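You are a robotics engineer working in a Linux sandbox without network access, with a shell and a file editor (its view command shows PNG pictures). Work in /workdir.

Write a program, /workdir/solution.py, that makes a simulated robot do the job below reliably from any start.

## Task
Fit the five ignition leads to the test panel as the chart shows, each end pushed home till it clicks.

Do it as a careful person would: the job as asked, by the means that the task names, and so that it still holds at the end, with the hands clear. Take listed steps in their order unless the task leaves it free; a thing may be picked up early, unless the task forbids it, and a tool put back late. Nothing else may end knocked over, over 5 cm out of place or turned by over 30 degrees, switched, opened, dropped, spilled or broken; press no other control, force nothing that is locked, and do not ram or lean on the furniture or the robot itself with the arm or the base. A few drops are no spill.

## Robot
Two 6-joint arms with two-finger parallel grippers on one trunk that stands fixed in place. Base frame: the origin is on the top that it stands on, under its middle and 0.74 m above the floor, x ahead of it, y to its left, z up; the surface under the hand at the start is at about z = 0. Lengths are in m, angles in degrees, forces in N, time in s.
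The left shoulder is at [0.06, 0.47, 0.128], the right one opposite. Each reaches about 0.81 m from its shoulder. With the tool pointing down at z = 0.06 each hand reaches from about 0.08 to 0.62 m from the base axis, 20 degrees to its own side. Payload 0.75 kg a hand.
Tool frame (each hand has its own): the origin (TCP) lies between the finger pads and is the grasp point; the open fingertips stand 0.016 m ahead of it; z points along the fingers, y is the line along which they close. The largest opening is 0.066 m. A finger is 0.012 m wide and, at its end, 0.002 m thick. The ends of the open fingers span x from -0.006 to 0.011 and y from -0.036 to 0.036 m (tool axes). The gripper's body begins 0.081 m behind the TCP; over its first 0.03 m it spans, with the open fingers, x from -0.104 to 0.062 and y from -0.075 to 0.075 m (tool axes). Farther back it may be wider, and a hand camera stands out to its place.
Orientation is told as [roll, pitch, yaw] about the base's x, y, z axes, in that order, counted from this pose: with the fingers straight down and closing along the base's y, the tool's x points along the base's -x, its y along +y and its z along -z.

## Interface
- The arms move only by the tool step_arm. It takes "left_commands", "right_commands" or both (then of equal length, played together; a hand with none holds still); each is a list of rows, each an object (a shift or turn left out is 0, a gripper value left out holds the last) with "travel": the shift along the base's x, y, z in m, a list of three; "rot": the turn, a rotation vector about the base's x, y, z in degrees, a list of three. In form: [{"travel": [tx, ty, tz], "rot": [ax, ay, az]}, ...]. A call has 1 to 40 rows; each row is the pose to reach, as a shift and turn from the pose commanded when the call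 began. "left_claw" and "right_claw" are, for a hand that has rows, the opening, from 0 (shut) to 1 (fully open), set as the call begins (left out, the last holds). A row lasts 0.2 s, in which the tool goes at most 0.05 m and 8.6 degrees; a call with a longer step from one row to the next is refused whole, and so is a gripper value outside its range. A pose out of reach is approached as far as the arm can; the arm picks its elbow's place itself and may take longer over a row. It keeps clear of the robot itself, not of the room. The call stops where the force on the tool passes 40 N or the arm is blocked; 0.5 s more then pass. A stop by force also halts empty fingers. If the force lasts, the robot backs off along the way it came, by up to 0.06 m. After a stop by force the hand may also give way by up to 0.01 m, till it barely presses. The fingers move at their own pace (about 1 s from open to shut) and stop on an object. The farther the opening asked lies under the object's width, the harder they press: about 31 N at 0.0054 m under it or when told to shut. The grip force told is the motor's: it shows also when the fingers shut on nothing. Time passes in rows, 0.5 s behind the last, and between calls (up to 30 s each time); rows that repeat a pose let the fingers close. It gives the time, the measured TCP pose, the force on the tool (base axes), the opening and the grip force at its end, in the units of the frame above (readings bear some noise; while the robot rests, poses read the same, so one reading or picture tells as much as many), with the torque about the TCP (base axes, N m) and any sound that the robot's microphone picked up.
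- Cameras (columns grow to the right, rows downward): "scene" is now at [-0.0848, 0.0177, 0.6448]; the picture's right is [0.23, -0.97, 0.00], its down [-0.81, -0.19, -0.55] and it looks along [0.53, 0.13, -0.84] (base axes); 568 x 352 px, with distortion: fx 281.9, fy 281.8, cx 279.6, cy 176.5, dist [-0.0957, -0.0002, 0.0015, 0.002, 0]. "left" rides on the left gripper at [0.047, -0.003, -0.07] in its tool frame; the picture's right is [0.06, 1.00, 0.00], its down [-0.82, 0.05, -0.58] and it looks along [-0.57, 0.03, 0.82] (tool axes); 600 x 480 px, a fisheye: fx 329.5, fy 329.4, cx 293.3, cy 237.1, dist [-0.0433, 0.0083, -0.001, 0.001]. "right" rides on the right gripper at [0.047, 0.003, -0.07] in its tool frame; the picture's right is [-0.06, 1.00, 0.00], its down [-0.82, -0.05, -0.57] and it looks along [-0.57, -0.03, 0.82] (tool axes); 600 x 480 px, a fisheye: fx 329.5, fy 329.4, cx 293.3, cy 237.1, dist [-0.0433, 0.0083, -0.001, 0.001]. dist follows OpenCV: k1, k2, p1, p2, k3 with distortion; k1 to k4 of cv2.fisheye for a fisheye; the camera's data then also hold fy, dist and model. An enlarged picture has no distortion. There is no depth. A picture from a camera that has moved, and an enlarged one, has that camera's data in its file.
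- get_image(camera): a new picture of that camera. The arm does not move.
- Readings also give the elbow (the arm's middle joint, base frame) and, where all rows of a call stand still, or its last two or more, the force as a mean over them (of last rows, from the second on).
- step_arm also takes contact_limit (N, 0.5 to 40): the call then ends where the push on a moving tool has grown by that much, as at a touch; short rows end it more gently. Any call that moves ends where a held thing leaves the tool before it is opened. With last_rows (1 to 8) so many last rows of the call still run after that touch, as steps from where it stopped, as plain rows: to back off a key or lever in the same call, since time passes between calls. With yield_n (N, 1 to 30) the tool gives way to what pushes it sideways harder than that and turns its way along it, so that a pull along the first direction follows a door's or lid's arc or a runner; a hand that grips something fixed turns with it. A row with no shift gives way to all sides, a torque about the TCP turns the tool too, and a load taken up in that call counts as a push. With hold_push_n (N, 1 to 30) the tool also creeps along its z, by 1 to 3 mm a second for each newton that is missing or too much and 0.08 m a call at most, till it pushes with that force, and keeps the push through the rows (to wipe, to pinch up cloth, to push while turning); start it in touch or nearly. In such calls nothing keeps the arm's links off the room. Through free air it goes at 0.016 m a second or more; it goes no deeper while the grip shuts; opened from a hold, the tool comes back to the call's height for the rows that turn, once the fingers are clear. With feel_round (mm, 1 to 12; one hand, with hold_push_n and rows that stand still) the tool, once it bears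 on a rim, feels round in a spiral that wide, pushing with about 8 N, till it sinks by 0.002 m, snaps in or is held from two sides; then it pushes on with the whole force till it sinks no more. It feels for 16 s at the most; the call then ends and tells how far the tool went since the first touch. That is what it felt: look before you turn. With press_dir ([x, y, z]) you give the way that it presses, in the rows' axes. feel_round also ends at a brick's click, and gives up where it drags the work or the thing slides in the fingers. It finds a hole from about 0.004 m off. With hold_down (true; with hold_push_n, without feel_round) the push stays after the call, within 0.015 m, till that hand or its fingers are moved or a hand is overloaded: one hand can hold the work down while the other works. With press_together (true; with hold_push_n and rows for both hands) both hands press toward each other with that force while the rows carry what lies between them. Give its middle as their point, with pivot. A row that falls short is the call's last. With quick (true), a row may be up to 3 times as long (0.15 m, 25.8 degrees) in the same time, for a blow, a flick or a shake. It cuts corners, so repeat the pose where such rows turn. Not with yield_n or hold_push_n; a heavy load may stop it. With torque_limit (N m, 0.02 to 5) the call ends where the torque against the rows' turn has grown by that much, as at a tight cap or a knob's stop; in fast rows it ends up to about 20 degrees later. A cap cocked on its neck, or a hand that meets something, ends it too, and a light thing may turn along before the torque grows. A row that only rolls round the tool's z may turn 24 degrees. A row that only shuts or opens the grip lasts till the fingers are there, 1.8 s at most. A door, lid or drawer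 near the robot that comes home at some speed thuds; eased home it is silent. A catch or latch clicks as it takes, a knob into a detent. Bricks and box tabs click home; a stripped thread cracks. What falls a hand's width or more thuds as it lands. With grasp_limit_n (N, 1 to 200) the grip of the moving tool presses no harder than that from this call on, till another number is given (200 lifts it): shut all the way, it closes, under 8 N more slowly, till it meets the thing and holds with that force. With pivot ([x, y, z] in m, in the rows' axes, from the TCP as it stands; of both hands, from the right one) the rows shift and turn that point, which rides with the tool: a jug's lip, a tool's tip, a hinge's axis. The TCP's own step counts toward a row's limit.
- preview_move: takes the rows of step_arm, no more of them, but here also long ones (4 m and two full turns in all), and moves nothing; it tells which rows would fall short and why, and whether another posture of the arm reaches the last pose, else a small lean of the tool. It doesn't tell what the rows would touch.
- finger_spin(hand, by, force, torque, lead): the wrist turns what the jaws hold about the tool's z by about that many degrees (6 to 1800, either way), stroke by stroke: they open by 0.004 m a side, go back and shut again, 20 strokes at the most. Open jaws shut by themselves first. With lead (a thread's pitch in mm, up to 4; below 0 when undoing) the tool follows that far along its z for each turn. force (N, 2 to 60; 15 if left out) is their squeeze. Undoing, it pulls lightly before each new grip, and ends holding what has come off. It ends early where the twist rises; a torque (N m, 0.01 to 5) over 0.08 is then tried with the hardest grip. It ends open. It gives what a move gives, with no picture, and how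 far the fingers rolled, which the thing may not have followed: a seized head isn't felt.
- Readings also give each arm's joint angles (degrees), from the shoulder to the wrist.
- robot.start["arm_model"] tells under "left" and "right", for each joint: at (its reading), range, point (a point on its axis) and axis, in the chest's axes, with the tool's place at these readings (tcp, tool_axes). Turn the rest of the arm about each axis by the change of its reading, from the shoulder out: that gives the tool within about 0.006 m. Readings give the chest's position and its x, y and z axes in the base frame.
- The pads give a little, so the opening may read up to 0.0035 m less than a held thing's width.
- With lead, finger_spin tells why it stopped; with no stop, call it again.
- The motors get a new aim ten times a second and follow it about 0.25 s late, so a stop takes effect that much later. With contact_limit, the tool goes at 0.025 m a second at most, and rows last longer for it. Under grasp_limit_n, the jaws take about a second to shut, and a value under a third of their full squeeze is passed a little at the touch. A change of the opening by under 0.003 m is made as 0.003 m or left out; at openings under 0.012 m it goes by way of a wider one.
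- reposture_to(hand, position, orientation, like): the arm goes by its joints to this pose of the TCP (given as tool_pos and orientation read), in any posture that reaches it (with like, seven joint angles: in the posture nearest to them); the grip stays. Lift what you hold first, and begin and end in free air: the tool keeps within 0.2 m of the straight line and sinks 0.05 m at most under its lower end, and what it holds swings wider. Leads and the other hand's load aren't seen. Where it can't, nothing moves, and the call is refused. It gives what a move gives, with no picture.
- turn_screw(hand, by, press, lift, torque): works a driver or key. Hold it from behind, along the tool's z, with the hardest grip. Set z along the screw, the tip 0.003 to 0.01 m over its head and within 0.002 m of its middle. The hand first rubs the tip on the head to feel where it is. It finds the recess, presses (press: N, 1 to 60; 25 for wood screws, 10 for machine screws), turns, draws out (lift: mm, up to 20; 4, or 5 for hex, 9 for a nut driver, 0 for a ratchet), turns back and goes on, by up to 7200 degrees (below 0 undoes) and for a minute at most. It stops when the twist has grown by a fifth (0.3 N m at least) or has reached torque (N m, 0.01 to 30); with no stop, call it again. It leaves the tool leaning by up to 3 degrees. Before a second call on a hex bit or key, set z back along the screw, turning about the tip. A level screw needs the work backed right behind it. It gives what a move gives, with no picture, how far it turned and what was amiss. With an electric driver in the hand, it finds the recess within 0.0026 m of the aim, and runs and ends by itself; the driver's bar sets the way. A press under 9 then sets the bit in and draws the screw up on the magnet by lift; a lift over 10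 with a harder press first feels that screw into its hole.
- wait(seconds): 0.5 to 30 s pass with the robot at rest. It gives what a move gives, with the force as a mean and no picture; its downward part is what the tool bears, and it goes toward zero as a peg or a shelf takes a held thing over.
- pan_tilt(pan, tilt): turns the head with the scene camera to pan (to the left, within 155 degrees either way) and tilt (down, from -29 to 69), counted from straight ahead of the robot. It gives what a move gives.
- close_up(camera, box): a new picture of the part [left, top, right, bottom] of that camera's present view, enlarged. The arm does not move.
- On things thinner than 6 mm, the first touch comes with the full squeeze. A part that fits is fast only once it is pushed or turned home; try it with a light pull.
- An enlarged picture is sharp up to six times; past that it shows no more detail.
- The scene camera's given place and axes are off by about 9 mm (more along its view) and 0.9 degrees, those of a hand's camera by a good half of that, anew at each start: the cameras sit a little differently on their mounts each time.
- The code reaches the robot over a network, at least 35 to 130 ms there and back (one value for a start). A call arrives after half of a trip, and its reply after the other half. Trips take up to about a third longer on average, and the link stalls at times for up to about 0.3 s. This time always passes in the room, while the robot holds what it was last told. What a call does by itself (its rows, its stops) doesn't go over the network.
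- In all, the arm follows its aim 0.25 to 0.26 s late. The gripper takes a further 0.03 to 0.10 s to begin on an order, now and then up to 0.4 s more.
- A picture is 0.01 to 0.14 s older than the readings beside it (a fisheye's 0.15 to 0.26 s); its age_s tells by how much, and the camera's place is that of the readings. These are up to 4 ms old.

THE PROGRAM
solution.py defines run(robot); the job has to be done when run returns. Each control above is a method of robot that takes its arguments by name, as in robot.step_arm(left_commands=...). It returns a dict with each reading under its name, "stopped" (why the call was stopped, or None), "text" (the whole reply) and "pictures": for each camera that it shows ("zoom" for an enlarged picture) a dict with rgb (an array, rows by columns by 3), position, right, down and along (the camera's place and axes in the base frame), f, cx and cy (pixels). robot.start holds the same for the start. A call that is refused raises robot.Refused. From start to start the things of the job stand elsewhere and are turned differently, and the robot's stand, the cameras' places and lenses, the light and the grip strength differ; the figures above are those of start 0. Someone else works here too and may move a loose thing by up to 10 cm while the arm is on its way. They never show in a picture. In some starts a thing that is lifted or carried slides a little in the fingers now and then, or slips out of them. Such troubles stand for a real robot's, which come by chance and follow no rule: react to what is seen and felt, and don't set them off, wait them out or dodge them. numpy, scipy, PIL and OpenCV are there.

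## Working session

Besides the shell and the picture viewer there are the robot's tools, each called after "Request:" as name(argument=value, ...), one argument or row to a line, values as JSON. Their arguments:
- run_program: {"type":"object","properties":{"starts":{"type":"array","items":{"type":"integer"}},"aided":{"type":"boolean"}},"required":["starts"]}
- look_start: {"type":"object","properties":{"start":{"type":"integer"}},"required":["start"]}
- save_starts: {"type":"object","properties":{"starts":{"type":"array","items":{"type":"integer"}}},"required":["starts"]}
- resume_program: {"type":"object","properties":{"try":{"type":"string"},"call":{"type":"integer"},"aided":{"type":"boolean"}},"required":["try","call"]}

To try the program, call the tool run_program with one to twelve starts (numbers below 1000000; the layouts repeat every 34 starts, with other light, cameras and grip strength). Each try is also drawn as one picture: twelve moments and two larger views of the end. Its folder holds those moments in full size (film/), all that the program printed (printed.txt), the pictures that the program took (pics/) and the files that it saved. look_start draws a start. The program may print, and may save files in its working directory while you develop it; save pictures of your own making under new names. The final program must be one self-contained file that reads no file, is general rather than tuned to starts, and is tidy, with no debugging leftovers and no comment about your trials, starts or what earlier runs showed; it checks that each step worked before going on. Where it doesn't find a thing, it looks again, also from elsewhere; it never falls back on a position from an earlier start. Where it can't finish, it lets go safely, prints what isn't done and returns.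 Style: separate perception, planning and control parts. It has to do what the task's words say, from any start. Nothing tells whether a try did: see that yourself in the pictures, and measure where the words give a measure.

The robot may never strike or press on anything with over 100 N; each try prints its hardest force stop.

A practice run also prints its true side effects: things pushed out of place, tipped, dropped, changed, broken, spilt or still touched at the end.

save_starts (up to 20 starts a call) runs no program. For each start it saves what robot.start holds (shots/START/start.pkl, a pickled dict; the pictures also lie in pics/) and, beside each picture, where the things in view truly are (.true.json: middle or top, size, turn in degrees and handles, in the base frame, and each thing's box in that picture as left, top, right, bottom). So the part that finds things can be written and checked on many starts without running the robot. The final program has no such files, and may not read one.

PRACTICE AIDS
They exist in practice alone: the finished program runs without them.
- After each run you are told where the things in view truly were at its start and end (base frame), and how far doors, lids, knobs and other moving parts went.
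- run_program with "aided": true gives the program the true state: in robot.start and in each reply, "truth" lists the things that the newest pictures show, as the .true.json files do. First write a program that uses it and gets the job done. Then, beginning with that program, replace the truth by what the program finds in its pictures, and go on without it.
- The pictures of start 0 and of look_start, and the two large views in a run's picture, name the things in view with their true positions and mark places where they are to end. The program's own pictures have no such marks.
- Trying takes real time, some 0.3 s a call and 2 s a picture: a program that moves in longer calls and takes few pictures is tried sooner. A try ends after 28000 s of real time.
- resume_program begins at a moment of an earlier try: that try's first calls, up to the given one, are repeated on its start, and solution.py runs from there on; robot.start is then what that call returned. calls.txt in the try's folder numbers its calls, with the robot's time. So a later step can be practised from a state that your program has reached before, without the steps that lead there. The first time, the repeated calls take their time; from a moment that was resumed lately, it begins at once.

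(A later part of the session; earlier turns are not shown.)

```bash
            self.lookout.measure_hold(arm)
        elif arm.opening < 1.5 * MM:
            raise Setback("the fingers do not hold the cable")

    def planned_fit(self, arm, socket, *rolls):
        fit = plan_fit(self.room, arm.model, arm.side, arm.held, socket, *rolls)
        if fit is None:
            raise Setback("the plug cannot be fitted as it is held")
        return fit

    def fit(self, arm, socket):
        """Carry the held plug to its socket, push it home and let go of it."""
        seated = self.room.seated(arm.held.kind, socket)
        nose = seated.shape.nose
        fit = self.planned_fit(arm, socket)
        arm.travel(self.room, fit.drawn(nose + 40 * MM, 25 * MM), self.CRUISE, pace=30 * MM)
        for aside, above in self.AIMS:
            arm.go(fit.drawn(nose + 22 * MM))
            self.lookout.measure_hold(arm, at_socket=True)
            fit = self.planned_fit(arm, socket, (fit.roll - 5, fit.roll, fit.roll + 5))
            fit = replace(fit, pose=fit.drawn(0, above * MM).moved(aside * MM * fit.pose.R[:, 1]))
            note("  fit", socket, fit.roll, round(fit.cost, 2), aside, above)  # DEV
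            insertion = Insertion(arm, fit, seated)
            if insertion.enter() and insertion.push_home() or not insertion.withdraw():
                self.room.plugged[socket], arm.held = seated.kind, None
                arm.grip(release_opening(seated.kind))
                arm.go(arm.pose.moved(45 * MM * fit.up - 10 * MM * seated.axis), pace=10 * MM)
                note("   off", arm.force)  # DEV
                return
        raise Setback(f"the plug does not go home in socket {socket}")

    def put_down(self, arm, end):
        """Lay the held plug on a free spot and let go of it."""
        tether = end.partner and self.room.seated(self.room.plugged[end.partner], end.partner).rear
        pose = plan_rest(self.room, arm.model, self.lookout.bench, arm.held, arm.side, tether)
        if pose is not None:
            arm.travel(self.room, pose.moved(30 * MM * Z_AXIS), min(arm.pose.p[2] + 0.06, self.CRUISE), pace=30 * MM)
            arm.go(pose.moved(MM * Z_AXIS), pace=8 * MM)
        self.let_go(arm)

    def let_go(self, arm):
        arm.held = None
        arm.grip(30 * MM)
        if arm.pose.p[2] < ABOVE + 10 * MM:
            arm.go(arm.pose.moved(25 * MM * Z_AXIS), pace=12 * MM)

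    def recover(self, arm, end):
        """After a setback, leave the hand empty."""
        try:
            arm.relax()
            if arm.held is not None and arm.opening > 1.5 * MM:
                self.put_down(arm, end)
        except Setback as setback:
            print(f"Letting go where the hand is: {setback}")
        self.let_go(arm)

    # ---- the whole

    def prepare(self):
        for arm in self.arms.values():
            arm.follow(line(arm.model, arm.angles, arm.model.posture(arm.parking)), opening=36 * MM)
        self.room = self.lookout.find_panel()
        for arm in self.arms.values():
            self.lookout.calibrate(arm)

    def attempt(self, end):
        """One try at one end: look, take the plug, and fit it or lay it where it can be taken better."""
        choice = self.choose(end, self.candidates(end))
        arm, plug = choice.arm, choice.grip.plug
        note(arm.hand, end.kind, end.socket, self.room.panel.local(plug.tip) * 1000, round(yaw_of(plug.axis)), "SHIFT" * choice.shifting, round(choice.grip.cost, 1))  # DEV
        self.missed.append((plug, (arm, choice.shifting)))
        try:
            self.pick(choice)
            if choice.shifting:
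                self.put_down(arm, end)
            else:
                self.fit(arm, end.socket)
                self.missed = []
        except Setback:
            self.recover(arm, end)
            raise

    def check_fitted(self):
        for socket in self.lookout.empty_sockets():
            print(f"The plug is no longer in socket {socket}.")
            del self.room.plugged[socket]

    def work(self):
        tries = dict.fromkeys(SOCKETS, 0)
        while ends := self.ends_to_fit():
            end = ends[0]
            tries[end.socket] += 1
            if tries[end.socket] > self.TRIES:
                raise Setback(f"socket {end.socket} could not be fitted in {self.TRIES} tries")
            try:
                self.attempt(end)
                self.check_fitted()
            except Setback as setback:
                print(f"Trying socket {end.socket} again: {setback}")
                note("SETBACK", setback)  # DEV

    def finish(self):
        """Leave the hands open and clear, and tell what is not done."""
        for arm in self.arms.values():
            try:
                if arm.held is not None:
                    self.let_go(arm)
                if self.room is not None:
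                    arm.park(self.room)
            except Setback as setback:
                print(f"The {arm.hand} arm stays where it is: {setback}")
        left = [end.socket for end in self.ends_to_fit()]
        print(f"Not done: no plug in {', '.join(left)}." if left else "All five leads are fitted.")


def run(robot):
    job = Job(robot)
    try:
        job.prepare()
        job.work()
    except Setback as setback:
        print(f"Giving up: {setback}")
    job.finish()
E
python - <<'E'
s=open('/workdir/src/d_leads.py').read()
s=s.replace('''    def plug_scores(self''','''    def clutter(self, points):
        """How much of a cable or plug lies at these points."""
        return ramp(-self.at("room", points), -2 * MM, 0)

    def shadow(self, plug, pictures):
        """Where a plug that is up in a socket appears on the map."""
        views = [view for view, _ in pictures if view.shows(view.project(plug.at(plug.shape.length + 15 * MM)))]
        view = (views or [pictures[-1][0]])[0]
        tip, rear = view.on_level(view.project([plug.tip, plug.rear]), self.LEVEL)
        return Plug(plug.kind, rear + unit(tip - rear) * plug.shape.length, unit(tip - rear))

    def plug_scores(self''')
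open('/workdir/src/d_leads.py','w').write(s)
E
tail -c 50 src/g_control.py | xxd | tail -1; printf '\n\n' >> src/g_control.py; printf '\n\n' >> src/f_planning.py; sed -i 's/^class End(BaseException)/class Done(BaseException)/; s/raise End()/raise Done()/' dev/lib.py; dev/build.sh logproxy; python -m pyflakes solution.py 2>&1 | head
```

```text
1968 solution.py
python3.13: No module named pyflakesbash: xxd: command not found
```

```bash
cd /workdir && ls && cat dev/build.sh && wc -l src/*.py && cat src/i_task.py
```

```text
__pycache__
dev
pics
runs
shots
solution.py
src
start0
view
#!/bin/bash
cd /workdir
for f in src/[a-y]*.py; do cat $f; done > solution.py
for f in "$@"; do cat dev/$f.py >> solution.py; done
python -m py_compile solution.py && wc -l solution.py
  153 src/a_geometry.py
  108 src/b_parts.py
   75 src/bb_kinematics.py
  242 src/c_panel.py
  362 src/d_leads.py
  324 src/f_planning.py
  234 src/g_control.py
  196 src/h_look.py
  245 src/i_task.py
 1939 total
# ======================================================================================
# The job
# ======================================================================================

# The chart's leads from the bottom of the cap upward, so that no plug is in the fingers' way.
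# Each has the hand that fits it best and its two ends, in the order in which they are best fitted.
CHART = [("left", (("boot", "2"), ("orange", "blue"))),
         ("right", (("orange", "green"), ("boot", "4"))),
         ("right", (("grey", "coil"), ("grey", "middle"))),
         ("left", (("boot", "1"), ("orange", "white"))),
         ("left", (("boot", "3"), ("orange", "yellow")))]


def note(*words):  # DEV
    print(*words)  # DEV


@dataclass
class End:
    """A plug that is to be fitted; partner is the socket that holds the lead's other end already, if any."""
    hand: str
    kind: str
    socket: str
    partner: str


@dataclass
class Choice:
    """Which arm takes which plug, the holds that it may use, and whether it only lays the plug elsewhere."""
    arm: Arm
    grip: Grip
    holds: list
    shifting: bool


class Job:
    CRUISE = 0.15
    TRIES, LOOKS = 10, 4
    AIMS = (0, 0), (0, 0), (0, 1.5), (0, -1.5), (1.5, 0), (-1.5, 0)

    def __init__(self, robot):
        self.arms = {hand: Arm(robot, hand) for hand in SIDES}
        self.lookout = Lookout(robot, self.arms)
        self.room = None
        self.missed = []

    # ---- deciding

    def ends_to_fit(self):
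        """What is left to do, with the half-fitted leads first."""
        plugged = {} if self.room is None else self.room.plugged
        ends = [End(hand, kind, socket, other if other in plugged else None) for hand, (first, second) in CHART
                for (kind, socket), (_, other) in ((first, second), (second, first)) if socket not in plugged]
        return sorted(ends, key=lambda end: end.partner is None)

    def candidates(self, end):
        """The plugs that may serve as this end. Where that is in doubt, look again from elsewhere."""
        half_fitted = [other.partner for other in self.ends_to_fit() if other.partner]
        likely = []
        for look in range(self.LOOKS):
            survey = self.lookout.survey(self.arms[end.hand], half_fitted, look)
            plugs = [survey.free.get(end.partner)] if end.partner else survey.loose
            plugs = [plug for plug in plugs if plug is not None and plug.kind == end.kind]
            if plugs and survey.sure:
                return plugs
            likely = likely or plugs
        if not likely:
            raise Setback(f"the plug for socket {end.socket} is not to be seen")
        return likely

    def choose(self, end, plugs):
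        """The best grip on one of these plugs, by either arm, for fitting it or else for laying it elsewhere."""
        choices = []
        for shifting, arm in itertools.product((False, True), sorted(self.arms.values(), key=lambda arm: arm.hand != end.hand)):
            handicap = 5 * shifting + 3 * (arm.hand != end.hand)
            if any(choice.grip.cost < handicap for choice in choices):
                break
            holds = shifting_holds(end.kind) if shifting else fitting_holds(self.room, arm.model, arm.side, end.kind, end.socket)
            for plug in plugs:
                grip = plan_grip(self.room, arm.model, plug, holds)
                if grip is not None:
                    grip = place_fingers(grip, self.lookout.bench.clutter)
                    misses = sum(same_place(plug, other) * (1 + (way == (arm, shifting))) for other, way in self.missed)
                    cost = grip.cost + handicap + 2 * misses + self.inconvenience(end, plug, plugs)
                    choices.append(Choice(arm, replace(grip, cost=cost), holds, shifting))
        if not choices:
            raise Setback(f"the plug for socket {end.socket} cannot be gripped where it lies")
        return min(choices, key=lambda choice: choice.grip.cost)

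    def inconvenience(self, end, plug, plugs):
        """Leads are taken from the proper hand's side, the nearest first, so that none is drawn across another."""
        def distance(plug):
            return 8 * abs(self.room.panel.local(plug.tip)[1] - 0.06) + 20 * (plug.tip[1] * SIDES[end.hand] < -0.05)

        return distance(plug) - min(map(distance, plugs))

    # ---- handling

    def pick(self, choice):
        """Hover over the plug until it lies as the grip expects, take it and lift it."""
        arm, grip = choice.arm, choice.grip
        arm.travel(self.room, grip.hover, self.CRUISE, opening=grip.opening + 12 * MM)
        for slack in (24 * MM, 6 * MM, 6 * MM):
            plug, finder = self.lookout.lying_plug(arm, grip.plug, slack)
            grip = plan_grip(self.room, arm.model, plug, choice.holds)
            if grip is None:
                raise Setback("the plug cannot be gripped where it lies")
            grip = place_fingers(grip, finder.clutter)
            miss = arm.pose.to(grip.hover)
            if norm(miss[:2]) < 10 * MM and abs(miss[2]) < 15 * MM and norm(miss[3:]) < 0.15:
                break
            arm.go(grip.hover)
        note("  grip", grip.pitch, grip.roll, grip.depth, grip.opening, grip.standoff * 1000, round(grip.cost, 2))  # DEV
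        arm.go(grip.above, opening=grip.opening)
        if norm(arm.pose.to(grip.above)[:2]) > 2 * MM:
            arm.go(grip.above)
        arm.go(grip.pose.moved(-1.5 * MM * Z_AXIS), pace=8 * MM)
        note("  down", grip.pose.to(arm.pose)[:3] * 1000, arm.force)  # DEV
        arm.grip(0.0)
        arm.held = grip.plug.seen_from(grip.pose)
        arm.follow([arm.model.inverse(pose, arm.angles) for pose in (grip.above, grip.hover)], pace=12 * MM)
        if not grip.on_cable:
            self.lookout.measure_hold(arm)
        elif arm.opening < 1.5 * MM:
            raise Setback("the fingers do not hold the cable")

    def planned_fit(self, arm, socket, *rolls):
        fit = plan_fit(self.room, arm.model, arm.side, arm.held, socket, *rolls)
        if fit is None:
            raise Setback("the plug cannot be fitted as it is held")
        return fit

    def fit(self, arm, socket):
        """Carry the held plug to its socket, push it home and let go of it."""
        seated = self.room.seated(arm.held.kind, socket)
        nose = seated.shape.nose
        fit = self.planned_fit(arm, socket)
        arm.travel(self.room, fit.drawn(nose + 40 * MM, 25 * MM), self.CRUISE, pace=30 * MM)
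        for aside, above in self.AIMS:
            arm.go(fit.drawn(nose + 22 * MM))
            self.lookout.measure_hold(arm, at_socket=True)
            fit = self.planned_fit(arm, socket, (fit.roll - 5, fit.roll, fit.roll + 5))
            fit = replace(fit, pose=fit.drawn(0, above * MM).moved(aside * MM * fit.pose.R[:, 1]))
            note("  fit", socket, fit.roll, round(fit.cost, 2), aside, above)  # DEV
            insertion = Insertion(arm, fit, seated)
            if insertion.enter() and insertion.push_home() or not insertion.withdraw():
                self.room.plugged[socket], arm.held = seated.kind, None
                arm.grip(release_opening(seated.kind))
                arm.go(arm.pose.moved(45 * MM * fit.up - 10 * MM * seated.axis), pace=10 * MM)
                note("   off", arm.force)  # DEV
                return
        raise Setback(f"the plug does not go home in socket {socket}")

    def put_down(self, arm, end):
        """Lay the held plug on a free spot and let go of it."""
        tether = end.partner and self.room.seated(self.room.plugged[end.partner], end.partner).rear
        pose = plan_rest(self.room, arm.model, self.lookout.bench, arm.held, arm.side, tether)
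        if pose is not None:
            arm.travel(self.room, pose.moved(30 * MM * Z_AXIS), min(arm.pose.p[2] + 0.06, self.CRUISE), pace=30 * MM)
            arm.go(pose.moved(MM * Z_AXIS), pace=8 * MM)
        self.let_go(arm)

    def let_go(self, arm):
        arm.held = None
        arm.grip(30 * MM)
        if arm.pose.p[2] < ABOVE + 10 * MM:
            arm.go(arm.pose.moved(25 * MM * Z_AXIS), pace=12 * MM)

    def recover(self, arm, end):
        """After a setback, leave the hand empty."""
        try:
            arm.relax()
            if arm.held is not None and arm.opening > 1.5 * MM:
                self.put_down(arm, end)
        except Setback as setback:
            print(f"Letting go where the hand is: {setback}")
        self.let_go(arm)

    # ---- the whole

    def prepare(self):
        for arm in self.arms.values():
            arm.follow(line(arm.model, arm.angles, arm.model.posture(arm.parking)), opening=36 * MM)
        self.room = self.lookout.find_panel()
        for arm in self.arms.values():
            self.lookout.calibrate(arm)

    def attempt(self, end):
        """One try at one end: look, take the plug, and fit it or lay it where it can be taken better."""
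        choice = self.choose(end, self.candidates(end))
        arm, plug = choice.arm, choice.grip.plug
        note(arm.hand, end.kind, end.socket, self.room.panel.local(plug.tip) * 1000, round(yaw_of(plug.axis)), "SHIFT" * choice.shifting, round(choice.grip.cost, 1))  # DEV
        self.missed.append((plug, (arm, choice.shifting)))
        try:
            self.pick(choice)
            if choice.shifting:
                self.put_down(arm, end)
            else:
                self.fit(arm, end.socket)
                self.missed = []
        except Setback:
            self.recover(arm, end)
            raise

    def check_fitted(self):
        for socket in self.lookout.empty_sockets():
            print(f"The plug is no longer in socket {socket}.")
            del self.room.plugged[socket]

    def work(self):
        tries = dict.fromkeys(SOCKETS, 0)
        while ends := self.ends_to_fit():
            end = ends[0]
            tries[end.socket] += 1
            if tries[end.socket] > self.TRIES:
                raise Setback(f"socket {end.socket} could not be fitted in {self.TRIES} tries")
            try:
                self.attempt(end)
                self.check_fitted()
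            except Setback as setback:
                print(f"Trying socket {end.socket} again: {setback}")
                note("SETBACK", setback)  # DEV

    def finish(self):
        """Leave the hands open and clear, and tell what is not done."""
        for arm in self.arms.values():
            try:
                if arm.held is not None:
                    self.let_go(arm)
                if self.room is not None:
                    arm.park(self.room)
            except Setback as setback:
                print(f"The {arm.hand} arm stays where it is: {setback}")
        left = [end.socket for end in self.ends_to_fit()]
        print(f"Not done: no plug in {', '.join(left)}." if left else "All five leads are fitted.")


def run(robot):
    job = Job(robot)
    try:
        job.prepare()
        job.work()
    except Setback as setback:
        print(f"Giving up: {setback}")
    job.finish()
```

```bash
cd /workdir && cat src/g_control.py
```

```text
# ======================================================================================
# Control: one arm
# ======================================================================================


class Setback(Exception):
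    """A step did not work; the job looks again and tries anew."""


class Arm:
    """Moves one arm to true poses, and presses with it, in spite of its soft joints."""

    PLAY = np.radians([0.15, 0.6, 0.45, 0.15, 0.2, 0.18])     # by which friction makes each joint lag
    STIFFNESS = np.array([68.0, 200, 240, 45, 120, 8])         # of each joint, in N m a radian
    TURNING = np.radians(0.1)                                  # a joint's step that is worth a reversal
    MOST_LAG = 63 * MM                                         # beyond this a push needs hold_push_n
    EMPTY = 9 * MM                                             # an opening that is too narrow for a plug

    def __init__(self, robot, hand):
        self.robot, self.hand, self.side = robot, hand, SIDES[hand]
        self.nominal = Kinematics.of(robot.start, hand)
        self.calibration = Calibration(self.nominal, ORIGIN)
        self.lens = View(robot.start["pictures"][hand])
        self.parking = Pose(np.array([0.24, 0.48 * self.side, 0.33]), tool_axes(0, 0))
        self.heard, self.held = "", None
        self.take(robot.start)
        self.mount = self.reading.inverse() @ self.lens.pose
        self.aim, self.slack = self.angles, np.zeros(6)

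    @property
    def model(self):
        return self.calibration.model

    @property
    def pose(self):
        return self.model.forward(self.angles)

    def take(self, reply):
        """Note the readings of a reply."""
        axes = Rotation.from_euler("xyz", reply[f"{self.hand}_orientation"], degrees=True).as_matrix() @ TOOL_DOWN
        self.reading = Pose(np.array(reply[f"{self.hand}_tool_pos"]), axes)
        rough = np.radians(reply[f"{self.hand}_joint angles"])[JOINTS]
        fine = self.nominal.inverse(self.reading, rough)
        self.angles = fine if fine is not None and np.abs(fine - rough).max() < 0.03 else rough
        self.opening = reply[f"{self.hand}_opening"]
        self.force = np.array(reply.get(f"{self.hand}_mean force", reply[f"{self.hand}_wrist_force"]))  # DEV
        self.heard += str(reply.get("heard", ""))
        return reply

    def drive(self, aims, opening=None, **options):
        """Command these joint angles, one set a row. Returns why the call was stopped, or None."""
        origin = self.nominal.forward(self.aim)
        steps = [origin.to(self.nominal.forward(aim)) for aim in aims]
        options[f"{self.hand}_commands"] = [{"travel": step[:3].tolist(), "rot": np.degrees(step[3:]).tolist()}
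                                            for step in steps]
        if opening is not None:
            options[f"{self.hand}_claw"] = float(np.clip(opening / FULL_OPENING, 0, 1))
        try:
            stopped = self.take(self.robot.step_arm(**options))["stopped"]
        except self.robot.Refused as refusal:
            raise Setback(f"a move of the {self.hand} arm was refused: {refusal}") from refusal
        self.aim, self.slack = (self.angles, np.zeros(6)) if stopped else (aims[-1], self.slack)
        return stopped

    def rows(self, aims, pace):
        """The way from the present command through these aims, cut into steps that fit into a row."""
        rows = [self.aim]
        for aim in aims:
            step = self.nominal.forward(rows[-1]).to(self.nominal.forward(aim))
            count = int(max(norm(step[:3]) / pace, norm(step[3:]) / 0.11) + 0.999) or 1
            rows += list(np.linspace(rows[-1], aim, count + 1)[1:])
        return rows[1:]

    def grip(self, opening):
        self.drive([self.aim], opening)

    def follow(self, path, pace=40 * MM, opening=None):
        """Pass through these postures; each joint's command leads by the play that it has to take up."""
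        start = before = self.aim - self.PLAY * self.slack
        aims = []
        for angles in path:
            self.slack = np.clip(self.slack + (angles - before) / self.TURNING, -1, 1)
            aims.append(angles + self.PLAY * self.slack)
            before = angles
        rows = self.rows(aims, pace)
        for first in range(0, len(rows), 30):
            part = rows[first:first + 30]
            stopped = self.drive(part + part[-1:], opening)
            if stopped:
                raise Setback(f"the {self.hand} arm was {stopped}")
        trust = 0.6 + 0.4 * ramp(np.abs(before - start).max(), 0.03, 0.1)
        self.aim = self.aim + trust * (self.angles - before)

    def wound(self, pose, point, force):
        """The aim at which the joints are wound up so that a point of the tool at this pose presses with that force."""
        angles = self.model.inverse(pose, self.angles)
        if angles is None:
            raise Setback(f"the {self.hand} arm cannot reach that far")
        tool, points, axes = self.model.chain(angles)
        jacobian = np.c_[np.cross(axes, tool.apply(point) - points), axes].T
        onward = angles - self.angles + np.linalg.solve(jacobian, np.r_[0.3 * MM * force, 0, 0, 0])
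        return angles + self.PLAY * np.clip(onward / self.TURNING, -1, 1) + force @ jacobian[:3] / self.STIFFNESS

    def lag(self, aim):
        return self.nominal.forward(aim).p - self.reading.p

    def lean(self, steps, point):
        """Go through these poses and forces, with which a point of the held plug presses, a row each."""
        aims = [self.wound(pose, point, force) for pose, force in steps]
        self.drive(self.rows(aims, 25 * MM) + aims[-1:] * 2)
        if self.opening < self.EMPTY:
            raise Setback("the plug has slipped out of the fingers")

    def push(self, pose, point, force):
        """Make for this pose while a point of the tool presses straight on with that force."""
        aim = self.wound(pose, point, force)
        share = min(self.MOST_LAG / norm(self.lag(aim)), 1)
        self.lean([(pose, share * force)] * 3, point)
        if share < 1:
            way = unit(self.lag(aim) - self.lag(self.wound(pose, point, 0.9 * force)))
            self.drive(self.rows([aim], 40 * MM) + [aim] * 7, hold_push_n=float(force @ way), press_dir=way.tolist())

    def relax(self):
        """Stop pressing."""
        self.slack = np.zeros(6)
        self.drive(self.rows([self.angles] * 2, 25 * MM))

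    def go(self, pose, pace=20 * MM, opening=None):
        """Move on a straight line to a pose nearby."""
        goal = self.model.inverse(pose, self.angles)
        if goal is None:
            raise Setback(f"the {self.hand} arm cannot reach that far")
        self.follow(line(self.model, self.angles, goal, pace), pace * 1.5, opening)

    def travel(self, room, pose, height, opening=None, pace=40 * MM):
        """Move to a pose far off, clear of the room."""
        goal = self.model.posture(pose)
        width = max(self.opening, opening or 0)
        path = None if goal is None else plan_route(room, self.model, self.angles, goal, width, self.held, height)
        if path is None:
            raise Setback(f"the {self.hand} arm has no clear way")
        self.follow(path, pace, opening)

    def park(self, room):
        """Move out of the scene camera's view of the bench."""
        if norm(self.pose.p - self.parking.p) > 0.04:
            self.travel(room, self.parking, 0.2)

    def solids(self):
        """Hulls round the links and the hand."""
        tool, points, _ = self.model.chain(self.angles)
        foot = points[1] * [1, 1, 0]
        rods = [(foot, foot, 0.125), (foot, points[1], 0.09), (points[1], points[2], 0.06), (points[2], points[4], 0.06)]
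        hand = [tool.apply(balls[:, None, :3] + (balls[:, 3, None, None] + 8 * MM) * BALL)
                for balls in (HAND_BODY, finger_balls(self.opening))]
        return [np.r_[a + radius * BALL, b + radius * BALL] for a, b, radius in rods] + hand


# ======================================================================================
# Control: pushing a plug home
# ======================================================================================


class Insertion:
    """Works the plug that an arm holds into one socket."""

    INSIDE, OFF_LINE = 4 * MM, 3.5 * MM

    def __init__(self, arm, fit, seated):
        self.arm, self.fit, self.seated = arm, fit, seated
        self.nose, self.inward, self.tip = seated.shape.nose, seated.axis, arm.held.tip
        arm.heard = ""

    @property
    def depth(self):
        """How far the tip is beyond the socket's mouth."""
        return self.nose + (self.arm.pose.apply(self.tip) - self.seated.tip) @ self.inward

    @property
    def in_line(self):
        return norm(np.cross(self.arm.pose.apply(self.tip) - self.seated.tip, self.inward)) < self.OFF_LINE

    @property
    def clicked(self):
        return "snap" in self.arm.heard and self.depth > self.nose - self.INSIDE

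    def pose_at(self, depth):
        return self.fit.drawn(self.nose - depth)

    def where(self):  # DEV
        plug = self.arm.held.carried_by(self.arm.pose)  # DEV
        return (plug.tip - self.seated.tip + self.nose * self.inward) * 1000, np.degrees(np.cross(self.inward, plug.axis))[1:], self.arm.force, self.arm.heard  # DEV

    def enter(self):
        """Set the tip on the mouth and circle it under a light push until it slips in."""
        for gap in (10, 3):
            self.arm.go(self.pose_at(-gap * MM), pace=4 * MM)
        note("   set", *self.where())  # DEV
        steps = [(self.pose_at(depth * MM), np.zeros(3)) for depth in (-1, 1, 3)]
        for force, radius in ((4, 1.5), (7, 2.5), (10, 2.5)):
            centre = self.pose_at(max(self.depth, MM) + 2 * MM)
            ring = [centre.moved(radius * MM * turn(angle * self.inward) @ self.fit.up)
                    for angle in np.linspace(0, 2 * np.pi, 9)]
            self.arm.lean(steps + [(pose, force * self.inward) for pose in [centre] * 2 + ring + [centre]], self.tip)
            note("   wiggle", force, *self.where())  # DEV
            if self.depth > self.INSIDE or not self.in_line:
                break
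            steps = []
        return self.depth > self.INSIDE and self.in_line

    def push_home(self):
        """Push on, harder each time that it stands still, until it clicks."""
        force = 10
        while force <= 30 and self.in_line and self.depth < self.nose + 8 * MM and not self.clicked:
            before = self.depth
            lead = np.clip(self.nose + MM - before, MM, 3.5 * MM)
            self.arm.push(self.pose_at(before + lead), self.tip, force * self.inward)
            note("   push", force, *self.where())  # DEV
            force += 4 * (self.depth - before < 2 * MM)
        self.arm.relax()
        return self.clicked

    def withdraw(self):
        """Draw the plug out again; False if it is fast in the socket."""
        self.arm.relax()
        for force in (0, 3, 6, 9, 12, 15, 15):
            self.arm.push(self.pose_at(self.depth - 4 * MM), self.tip, -force * self.inward)
            note("   pull", force, *self.where())  # DEV
            if self.depth < 0:
                break
        self.arm.relax()
        return self.depth < self.nose - self.INSIDE
```

```bash
cd /workdir && cat src/h_look.py src/f_planning.py
```

```text
# ======================================================================================
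# Looking: taking the pictures that perception works on
# ======================================================================================


def zoom_box(view, points, margin):
    pixels = view.project(np.reshape(points, (-1, 3)))
    low = np.clip(pixels.min(0) - margin, 0, view.size - 40)
    high = np.clip(pixels.max(0) + margin, low + 40, view.size)
    return [int(value) for value in (*low, *high)]


@dataclass
class Survey:
    """The plugs on the bench: the free end that belongs to each half-fitted socket, and all others."""
    free: dict
    loose: list
    sure: bool


class Lookout:
    """Finds the panel, calibrates the arms on it, and keeps track of the leads."""

    FINGER_BOX, HELD_BOX = [170, 100, 430, 360], [170, 80, 430, 340]
    HALF_BENCH = np.array([(0, 0, 0), (0.66, 0, 0), (0.66, 0.64, 0), (0.16, 0.58, 0)])
    # For calibration: sideways from the panel's middle, distance, yaw and roll.
    VIEWPOINTS = [(0.02, 0.2, -10, 0), (0.06, 0.2, 0, 10), (0.0, 0.16, -30, 0), (0.03, 0.15, 0, 30), (0.07, 0.15, 10, 0)]
    # For a second look at the bench: the hand's place, from the panel's middle toward its own side.
    STATIONS = [(-0.13, 0.1), (-0.16, 0.3), (-0.16, 0.0)]

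    def __init__(self, robot, arms):
        self.robot, self.arms = robot, arms
        self.room = self.scene = self.bench = None
        self.traced = []

    def scene_picture(self, points, margin=0):
        reply = self.robot.close_up(camera="scene", box=zoom_box(self.scene, points, margin))
        return View(reply["pictures"]["zoom"], self.scene.pose)

    def hand_picture(self, arm, box, tool):
        """An enlarged picture, with the camera placed for this pose of the tool, and the mask of the fingers."""
        view = View(self.robot.close_up(camera=arm.hand, box=box)["pictures"]["zoom"], tool @ arm.mount)
        return view, finger_mask(view, tool, arm.opening)

    def clear_view(self):
        for arm in self.arms.values():
            arm.park(self.room)

    # ---- the panel

    def find_panel(self):
        """Place the panel by its sockets, and the scene camera by the panel."""
        for pan, tilt in ((0, 60), (5, 56), (-5, 63), (0, 52)):
            self.robot.pan_tilt(pan=pan, tilt=tilt)
            self.scene = View(self.robot.get_image(camera="scene")["pictures"]["scene"])
            guess = guess_panel(self.scene)
            view = self.scene_picture(guess.apply(list(SOCKETS.values())), 10)
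            seen = sight_sockets(view, blank(view), guess, list(SOCKETS), 30 * MM, (0.03, 0.02))
            if seen is not None and len(seen.names) >= 7:
                place = view.pose @ seen.camera.inverse()
                panel = Pose(place.apply(SOCKETS["middle"]) * [1, 1, 0], turn(rotvec(place.R) * Z_AXIS))
                self.scene, self.room = self.scene.at(panel @ seen.camera), Room(panel)
                note("panel", panel.p * 1000, yaw_of(panel.R[:, 0]), len(seen.names))  # DEV
                return self.room
        raise Setback("the test panel is not to be seen")

    def sight(self, arm, view, hidden, slack, doubt, least):
        """Improve the arm's calibration by the open sockets in one of its pictures; False if too few are seen."""
        names = [name for name in SOCKETS if name not in self.room.plugged]
        fill_hulls(hidden, view, [plug_hull(plug) for plug in self.room.fitted_plugs()])
        seen = sight_sockets(view, hidden, self.room.panel, names, slack, doubt)
        if seen is None or len(seen.names) < least:
            note("  no sighting", seen and seen.names)  # DEV
            return False
        centre, before = seen.points.mean(0), arm.pose  # DEV
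        arm.calibration.add(arm.angles, arm.mount, seen)
        note("  sighted", seen.names if len(seen.names) < 4 else len(seen.names), (arm.pose.apply(before.local(self.room.panel.apply(centre))) - self.room.panel.apply(centre)) * 1000)  # DEV
        return True

    def viewpoint(self, arm, aside, distance, yaw, roll):
        """A pose from which the hand's camera sees that part of the panel above the fingertips, or None."""
        panel = self.room.panel
        for lean in range(roll, 50, 10):
            R = panel.R @ tool_axes(arm.side * yaw, 35, -arm.side * lean)
            sight = R @ turn(-0.26 * Y_AXIS) @ Z_AXIS
            pose = Pose(panel.apply([0, 0.04 + arm.side * aside, 0.075]) - distance * sight - R @ arm.mount.p, R)
            if arm.model.posture(pose.moved(0.015 * Z_AXIS)) is not None:
                return pose
        return None

    def locate_hand_camera(self, arm):
        """Find the camera's place on the hand from the fingers, against one background or another."""
        for shift in ((0, 0, 0), (0.04, -0.1 * arm.side, -0.06), (-0.03, -0.16 * arm.side, -0.1)):
            if any(shift):
                arm.go(arm.parking.moved(shift))
            view, _ = self.hand_picture(arm, self.FINGER_BOX, ORIGIN)
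            mount = locate_camera_on_hand(view, arm.mount, arm.opening)
            note(arm.hand, "mount", mount and arm.mount.to(mount)[:3] * 1000)  # DEV
            if mount is not None:
                return mount
        raise Setback(f"the {arm.hand} camera does not see its fingers")

    def calibrate(self, arm):
        """Learn where the arm truly is by looking at the sockets from several sides."""
        arm.mount = self.locate_hand_camera(arm)
        arm.calibration = Calibration(arm.nominal, self.room.panel)
        places = self.room.panel.apply(list(SOCKETS.values()))
        count = 0
        for number, viewpoint in enumerate(self.VIEWPOINTS * 2):
            pose = self.viewpoint(arm, *viewpoint)
            if pose is None or number >= len(self.VIEWPOINTS) and count >= 4:
                continue
            arm.travel(self.room, pose, 0.0, opening=FULL_OPENING)
            slack, doubt, least = (14 * MM, (0.006, 0.03), 3) if count else (45 * MM, (0.02, 0.07), 7)
            lens = arm.lens.at(arm.pose @ arm.mount)
            near = places[np.abs(lens.project(places) - lens.centre)[:, 0] < 230]
            box = zoom_box(lens, near, (slack + 8 * MM) * lens.pixels_per_metre(near.mean(0)))
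            count += self.sight(arm, *self.hand_picture(arm, box, arm.pose), slack, doubt, least)
        arm.park(self.room)
        if count < 2:
            raise Setback(f"the {arm.hand} camera does not find the sockets")

    def empty_sockets(self):
        """The sockets that should hold a plug and do not."""
        self.clear_view()
        view = self.scene_picture(self.room.panel.apply(list(SOCKETS.values()) + [(-0.07, 0, 0.05)]), 10)
        finder = PlugFinder(view, blank(view))
        return [socket for socket, kind in self.room.plugged.items() if not finder.shows(self.room.seated(kind, socket))]

    # ---- the leads

    def bench_pictures(self, arm, look):
        """The bench from the head; from the second look on, also from one of the hand's stations."""
        self.clear_view()
        solids = self.room.solids() + [solid for other in self.arms.values() for solid in other.solids()]
        views = [self.scene_picture(self.HALF_BENCH * [1, side, 1]) for side in (1, -1)]
        pictures = [(view, fill_hulls(blank(view), view, solids)) for view in views]
        if look:
            x, y = self.STATIONS[(look - 1) % len(self.STATIONS)]
            pose = Pose(self.room.panel.apply([x, 0.04 + y * arm.side, 0.22]), tool_axes(0, -10))
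            arm.travel(self.room, pose, 0.2, opening=FULL_OPENING)
            view, hidden = self.hand_picture(arm, [60, 0, 540, 330], arm.pose)
            pictures.insert(0, (view, fill_hulls(hidden, view, self.room.solids()[1:])))
        return pictures

    def survey(self, arm, half_fitted, look):
        """Find the plugs on the bench, and follow the cables from the sockets of the half-fitted leads."""
        pictures = self.bench_pictures(arm, look)
        self.bench = BenchMap(pictures)
        plugs = [plug for plug in self.bench.plugs()
                 if BENCH_SIDES[0] < self.room.panel.local(plug.tip)[1] < BENCH_SIDES[1]]
        raised = {socket: self.bench.shadow(self.room.seated(self.room.plugged[socket], socket), pictures)
                  for socket in half_fitted}
        options = [self.remembered(lead) for lead in self.bench.leads(plugs, list(raised.values()))]
        gain, leads = best_pairing(options)
        self.traced = [lead for lead in leads if lead.ends[1] in plugs and lead.cost < UNTRACED]
        hanging = {socket: lead for socket, end in raised.items() for lead in leads if lead.ends[1] is end}
        margins = [gain - best_pairing([other for other in options if other is not lead])[0] for lead in hanging.values()]
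        complete = len(plugs) + len(self.room.plugged) == len(SOCKETS)
        free = {socket: lead.ends[0] for socket, lead in hanging.items()}
        note("survey", look, len(plugs), "plugs", [round(lead.cost) for lead in leads], np.round(margins, 1))  # DEV
        return Survey(free, [plug for plug in plugs if plug not in free.values()],
                      len(free) == len(raised) and min(margins, default=np.inf) > (2.5 if complete else 10))

    def remembered(self, lead):
        """A lead whose ends have not moved is still the one that was traced before."""
        for old in self.traced:
            if all(any(same_place(end, other) for other in old.ends) for end in lead.ends) and old.cost < lead.cost:
                return Lead(lead.ends, old.cable, old.cost)
        return lead

    def lying_plug(self, arm, guess, slack):
        """The plug under the hovering hand, and the finder that tells what lies round it."""
        box = zoom_box(arm.lens.at(arm.pose @ arm.mount), guess.middle, 150)
        finder = PlugFinder(*self.hand_picture(arm, box, arm.pose))
        plug = finder.lying(guess, slack)
        if plug is None:
            raise Setback("the plug is no longer where it was seen")
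        note("  lying", (plug.middle - guess.middle) * 1000, round(wrap(yaw_of(plug.axis) - yaw_of(guess.axis))), plug.middle * 1000)  # DEV
        return plug, finder

    def measure_hold(self, arm, at_socket=False):
        """See how the plug sits in the fingers; before a socket, also where that is."""
        if arm.opening < arm.EMPTY:
            raise Setback("the fingers do not hold the plug")
        view, hidden = self.hand_picture(arm, self.HELD_BOX, ORIGIN)
        held = PlugFinder(view, hidden).held(arm.held)
        if held is None:
            raise Setback("the plug is not seen between the fingers")
        note("  held", arm.opening, (held.tip - arm.held.tip) * 1000, np.degrees(np.cross(arm.held.axis, held.axis)))  # DEV
        arm.held = held
        if at_socket:
            hidden |= Silhouette(view, held, hidden).mask
            self.sight(arm, view.at(arm.pose @ arm.mount), hidden, 4 * MM, (0.002, 0.01), 1)


# ======================================================================================
# Planning: clearance
# ======================================================================================


def box_surface(*spans):
    lines = [np.linspace(low, high, int((high - low) / 14) + 2) for low, high in spans]
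    points = np.array(list(itertools.product(*lines)))
    return points[np.any((points == np.min(spans, 1)) | (points == np.max(spans, 1)), axis=1)]


# The hand behind its fingers as balls in the tool frame: x, y, z and radius.
HAND_BODY = MM * np.r_[
    np.pad(box_surface((-40, 40), (-75, 75), (-111, -81)), ((0, 0), (0, 1))),
    np.pad(box_surface((-104, -40), (-30, 30), (-125, -81)), ((0, 0), (0, 1))),
    [(47, 0, -70, 22), (52, 0, -90, 25), (0, 0, -135, 45), (0, 0, -170, 45), (0, 0, -200, 48)]]


def finger_balls(opening):
    corners = np.array([finger_corners(opening, z) for z in np.r_[16:-33:-6, -42:-82:-10] * MM])
    points = np.concatenate([corners, (corners[:, :, :2] + corners[:, :, 2:]) / 2], 2).reshape(-1, 3)
    return np.pad(points, ((0, 0), (0, 1)))


def rod_distances(points, a, b):
    along = np.clip((points - a) @ (b - a) / ((b - a) @ (b - a)), 0, 1)
    return np.linalg.norm(points - a - along[:, None] * (b - a), axis=1)


class Room:
    """What the hands have to keep off: the panel with its plugs, the chart, the wall and the robot."""

    ROBOT = [(np.zeros(3), 0.7 * Z_AXIS, 0.05)] + [
        (np.array([0.06, y, -0.1]), np.array([0.06, y, 0.08]), 0.11) for y in (-0.47, 0.47)]

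    def __init__(self, panel):
        self.panel = panel
        self.plugged = {}

    def seated(self, kind, socket):
        """A plug as it sits when it is home in that socket."""
        return Plug(kind, SOCKETS[socket] + SHAPES[kind].nose * X_AXIS, X_AXIS).carried_by(self.panel)

    def fitted_plugs(self, but=None):
        return [self.seated(kind, socket) for socket, kind in self.plugged.items() if socket != but]

    def solids(self):
        """Hulls round what may hide the bench."""
        boxes = [self.panel.apply(list(itertools.product(*box))) for box in PANEL_BOXES[:5]]
        mast = np.array(list(itertools.product((-0.06, 0.045), (-0.05, 0.05), (0, 0.3))))
        return boxes + [mast] + [plug_hull(plug, 2 * MM) for plug in self.fitted_plugs()]

    def gap(self, frame, balls, but=None):
        """The least distance from balls, given in a frame, to anything but the bench and the plug in one socket."""
        points, radii = frame.apply(balls[:, :3]), balls[:, 3]
        local = self.panel.local(points)[:, None]
        outside = np.maximum(PANEL_BOXES[..., 0] - local, local - PANEL_BOXES[..., 1])
        gaps = np.where(outside.max(2) > 0, np.linalg.norm(np.maximum(outside, 0), axis=2), outside.max(2)).min(1)
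        for a, b, radius in self.ROBOT + [(plug.tip, plug.rear, plug.shape.radius) for plug in self.fitted_plugs(but)]:
            gaps = np.minimum(gaps, rod_distances(points, a, b) - radius)
        return float(np.min(gaps - radii))

    def gaps(self, model, angles, opening, but=None, held=None):
        """How far the fingers with their load are from things, and the rest of the arm from these and the bench."""
        tool, points, _ = model.chain(angles)
        forearm = np.c_[tool.local(np.linspace(points[4], points[2], 5)), np.full(5, 45 * MM)]
        body = np.r_[HAND_BODY, forearm]
        height = np.min(tool.apply(body[:, :3])[:, 2] - body[:, 3])
        fingers = finger_balls(opening)
        if held is not None:
            fingers = np.r_[fingers, np.c_[np.linspace(held.tip, held.rear, 6), np.full(6, held.shape.radius)]]
        return self.gap(tool, fingers, but), min(self.gap(tool, body, but), height)


def shortfall(value, wanted):
    return max(0.0, 1 - value / wanted) ** 2


def strain(angles):
    """Cost of a posture that is stretched out or has its wrist nearly straight."""
    return 4 * shortfall(angles[2] - 0.4, 0.45) + 3 * shortfall(angles[4] - 0.2, 0.5)


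# ======================================================================================
# Planning: fitting a plug
# ======================================================================================

@dataclass(frozen=True, eq=False)
class Fit:
    """How the hand stands when the plug that it holds is home."""
    pose: Pose
    inward: np.ndarray
    roll: float
    cost: float

    @property
    def up(self):
        """Square to the plug, the way in which the fingers come off it."""
        return unit(np.cross(self.inward, self.pose.R[:, 1]))

    def drawn(self, back, up=0.0):
        return self.pose.moved(up * self.up - back * self.inward)


def grip_frame(plug, pitch, roll, depth):
    """The tool's pose for a grip on a lying plug, with the fingertips level with its underside."""
    R = align(heading(yaw_of(plug.axis)), plug.axis) @ tool_axes(yaw_of(plug.axis), pitch, roll)
    upright = tool_axes(0, pitch)
    tips = FINGER_OUTLINE[2:4] @ upright.T
    offset = [-tips[:, 0].mean() + 3 * MM, 0, -tips[:, 2].min() - plug.shape.radius]
    return Pose(plug.at(depth) + R @ upright.T @ offset, R)


def usual_depth(kind):
    return SHAPES[kind].shoulder - (12 if kind == "boot" else 9) * MM


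def usual_hold(kind, pitch):
    """A plug in the tool frame, as a grip with this pitch should leave it."""
    plug = Plug(kind, np.zeros(3), X_AXIS)
    return plug.seen_from(grip_frame(plug, pitch, 0.0, usual_depth(kind)))


def levelled(held):
    """The tool's axes at which the held plug points along x and the fingers close along y."""
    across = unit(Y_AXIS - held.axis[1] * held.axis)
    return np.array([held.axis, across, np.cross(held.axis, across)])


def release_opening(kind):
    return 2 * SHAPES[kind].radius + 5 * MM


def plan_fit(room, model, side, held, socket, rolls=range(-15, 66, 5)):
    """The best roll about the held plug's axis for pushing it into the socket, or None."""
    seated = room.seated(held.kind, socket)
    upright = room.panel.R @ levelled(held)
    best = None
    for roll in sorted(rolls, key=abs):
        if best is not None and (roll / 50) ** 2 > best.cost:
            break
        R = turn(seated.axis * np.radians(-side * roll)) @ upright
        pose = Pose(seated.tip - R @ held.tip, R)
        angles = model.posture(pose.moved(np.array([12, 0, 8]) * MM))
        if angles is None:
            continue
        fingers, body = room.gaps(model, model.inverse(pose, angles), release_opening(held.kind), but=socket)
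        cost = strain(angles) + 6 * shortfall(fingers, 5 * MM) + 6 * shortfall(body, 20 * MM) + (roll / 50) ** 2
        if fingers > 0 and body > 4 * MM and (best is None or cost < best.cost):
            best = Fit(pose, seated.axis, roll, cost)
    return best


# ======================================================================================
# Planning: gripping a plug
# ======================================================================================

HOVER, ABOVE = 45 * MM, 20 * MM


@dataclass(frozen=True, eq=False)
class Grip:
    """How the hand takes a lying plug: its lean, how far behind the tip, and from where it comes."""
    plug: Plug
    pitch: float
    roll: float
    depth: float
    cost: float
    room: float = 10 * MM
    standoff: np.ndarray = None

    @property
    def on_cable(self):
        return self.depth > self.plug.shape.length

    @property
    def opening(self):
        return self.room + 2 * (5 * MM if self.on_cable else self.plug.shape.radius)

    @property
    def pose(self):
        frame = grip_frame(self.plug, self.pitch, self.roll, self.depth)
        return frame.moved(self.plug.shape.radius * abs(np.sin(np.radians(self.roll))) * Z_AXIS)

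    @property
    def above(self):
        return self.pose.moved(ABOVE * Z_AXIS)

    @property
    def hover(self):
        return self.pose.moved(HOVER * Z_AXIS + self.standoff)

    @property
    def footprints(self):
        """Points where the fingertips come down, at the height of a cable."""
        across = unit(np.cross(Z_AXIS, self.plug.axis))
        middle = self.plug.at(self.depth) - (self.plug.shape.radius - 3 * MM) * Z_AXIS
        return np.array([middle + side * (self.opening / 2 + out * MM) * across + along * MM * self.plug.axis
                         for side in (-1, 1) for out in (0, 1.5, 3) for along in range(-7, 8, 2)])


def fitting_holds(room, model, side, kind, socket):
    """Pitch, roll, depth and cost of the grips from which a plug can go into the socket."""
    holds = []
    for pitch in (20, 26, 33, 40):
        fit = plan_fit(room, model, side, usual_hold(kind, pitch), socket)
        if fit is not None:
            holds += [(pitch, roll, usual_depth(kind), fit.cost + ((pitch - 26) / 20) ** 2 + abs(roll) / 20)
                      for roll in (0, -10, 10)]
    return holds


def shifting_holds(kind):
    """Pitch, roll, depth and cost of the grips that only serve to lay a plug elsewhere."""
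    depths = (usual_depth(kind), 0.0), (SHAPES[kind].length + 14 * MM, 0.7)
    return [(pitch, roll, depth, cost + abs(pitch - 20) / 40 + abs(roll) / 20)
            for pitch in (-25, 0, 20, 36) for roll in (0, -15, 15, -30, 30) for depth, cost in depths]


def place_fingers(grip, clutter):
    """The grip with the depth and opening at which the fingertips meet the least clutter."""
    options = []
    for shift, room in itertools.product((0, -3, 3), (10, 7, 14)):
        option = replace(grip, depth=grip.depth + shift * MM, room=room * MM)
        cost = 4 * np.mean(clutter(option.footprints)) + 0.04 * abs(shift) + 0.05 * abs(room - 10)
        options.append(replace(option, cost=grip.cost + cost))
    return min(options, key=lambda option: option.cost)


def plan_grip(room, model, plug, holds):
    """The best of these holds for a lying plug, or None. Near the panel the hand comes from in front of it."""
    standoffs = [(12 * MM * plug.axis, 0.0)] + [(-back * MM * room.panel.R[:, 0], back / 100) for back in (15, 40)]
    options = [Grip(plug, pitch, roll, depth, cost + extra, standoff=standoff)
               for pitch, roll, depth, cost in holds for standoff, extra in standoffs]
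    best = None
    for grip in sorted(options, key=lambda grip: grip.cost):
        if best is not None and grip.cost > best.cost:
            break
        postures = [model.posture(pose) for pose in (grip.pose, grip.above, grip.hover.moved(10 * MM * Z_AXIS))]
        if any(angles is None for angles in postures) or abs(postures[0][5] - postures[2][5]) > 1:
            continue
        fingers, body = np.min([room.gaps(model, angles, grip.opening) for angles in postures], 0)
        cost = grip.cost + strain(postures[2]) / 2 + 4 * shortfall(fingers, 10 * MM) + 4 * shortfall(body, 20 * MM)
        if fingers > MM and body > 5 * MM and (best is None or cost < best.cost):
            best = replace(grip, cost=cost)
    return best


def plan_rest(room, model, bench, held, side, tether):
    """The tool's pose for laying a held plug on a free spot on the arm's side, within the cable's reach; or None."""
    home = room.panel.apply([-0.1, 0.06 + 0.22 * side, held.shape.radius])
    options = []
    for shift in grid((X_AXIS, 0.15, 0.025), (Y_AXIS, 0.2, 0.025)):
        for yaw in (0, -30, 30):
            plug = Plug(held.kind, home + shift, heading(yaw))
            along = np.linspace(plug.tip, plug.rear, 5)
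            if room.panel.local(plug.tip)[0] < -0.05 and (tether is None or norm(plug.rear - tether) < 0.2):
                free = min(bench.at("room", along).min(), 30 * MM) * (1 - bench.at("unseen", along).max())
                options.append((norm(shift) / 0.1 + abs(yaw - 30 * side) / 60 - free / 0.008, plug))
    for _, plug in sorted(options, key=lambda option: option[0]):
        R = align(X_AXIS, plug.axis) @ levelled(held)
        pose = Pose(plug.tip - R @ held.tip, R)
        angles = model.posture(pose.moved(0.06 * Z_AXIS))
        if angles is not None:
            fingers, body = room.gaps(model, model.inverse(pose, angles), 30 * MM)
            if fingers > 20 * MM and body > 5 * MM:
                return pose
    return None


# ======================================================================================
# Planning: routes
# ======================================================================================


def line(model, start, goal, step=20 * MM):
    """Postures from start to goal that keep the tool on a straight line where the arm can."""
    a, b = model.forward(start).p, model.forward(goal).p
    count = int(max(norm(b - a) / step, np.abs(goal - start).max() / 0.12)) + 1
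    path = []
    for share in np.linspace(0, 1, count + 1)[1:-1]:
        seed = start + share * (goal - start)
        angles = model.inverse(Pose(a + share * (b - a), model.forward(seed).R), seed)
        path.append(seed if angles is None or angles[2] < 0.35 else angles)
    return path + [goal]


def shifted_posture(model, angles, shift):
    """The posture with the tool shifted, drawn in toward the shoulder if need be; or None."""
    pose = model.forward(angles).moved(shift)
    inward = unit((model.points[1] - pose.p) * [1, 1, 0])
    for step in np.arange(0, 0.13, 0.015):
        other = model.posture(pose.moved(step * inward))
        if other is not None and abs(other[5] - angles[5]) < 2:
            return other
    return None


def plan_route(room, model, start, goal, opening, held, height):
    """Postures from start to goal by way of a cruising height, in front of the panel if need be; or None."""

    def vias(angles, level, front):
        place = room.panel.local(model.forward(angles).p)
        lift, back = max(level - place[2], 0) * Z_AXIS, min(front - place[0], 0) * room.panel.R[:, 0]
        first = back if place[2] < CAP_HEIGHT else lift
        return [shifted_posture(model, angles, shift) for shift in (first, lift + back) if norm(shift) > 5 * MM]

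    def clearance(path):
        return min(min(room.gaps(model, angles, opening, held=held)) for angles in path)

    wanted = min(20 * MM, clearance([start, goal]) - MM)
    best, best_gap = None, min(3 * MM, wanted - 3 * MM)
    for level, front in itertools.product((height, height + 0.05, height + 0.1), (1.0, -0.08, -0.13)):
        stops = [start, *vias(start, level, front), *vias(goal, level, front)[::-1], goal]
        stops = [angles for angles in stops if angles is not None]
        path = [angles for a, b in zip(stops, stops[1:]) if norm(a - b) > 1e-6 for angles in line(model, a, b)] or [goal]
        gap = clearance(path)
        if gap > best_gap:
            best, best_gap = path, gap
        if gap >= wanted:
            break
    return best
```

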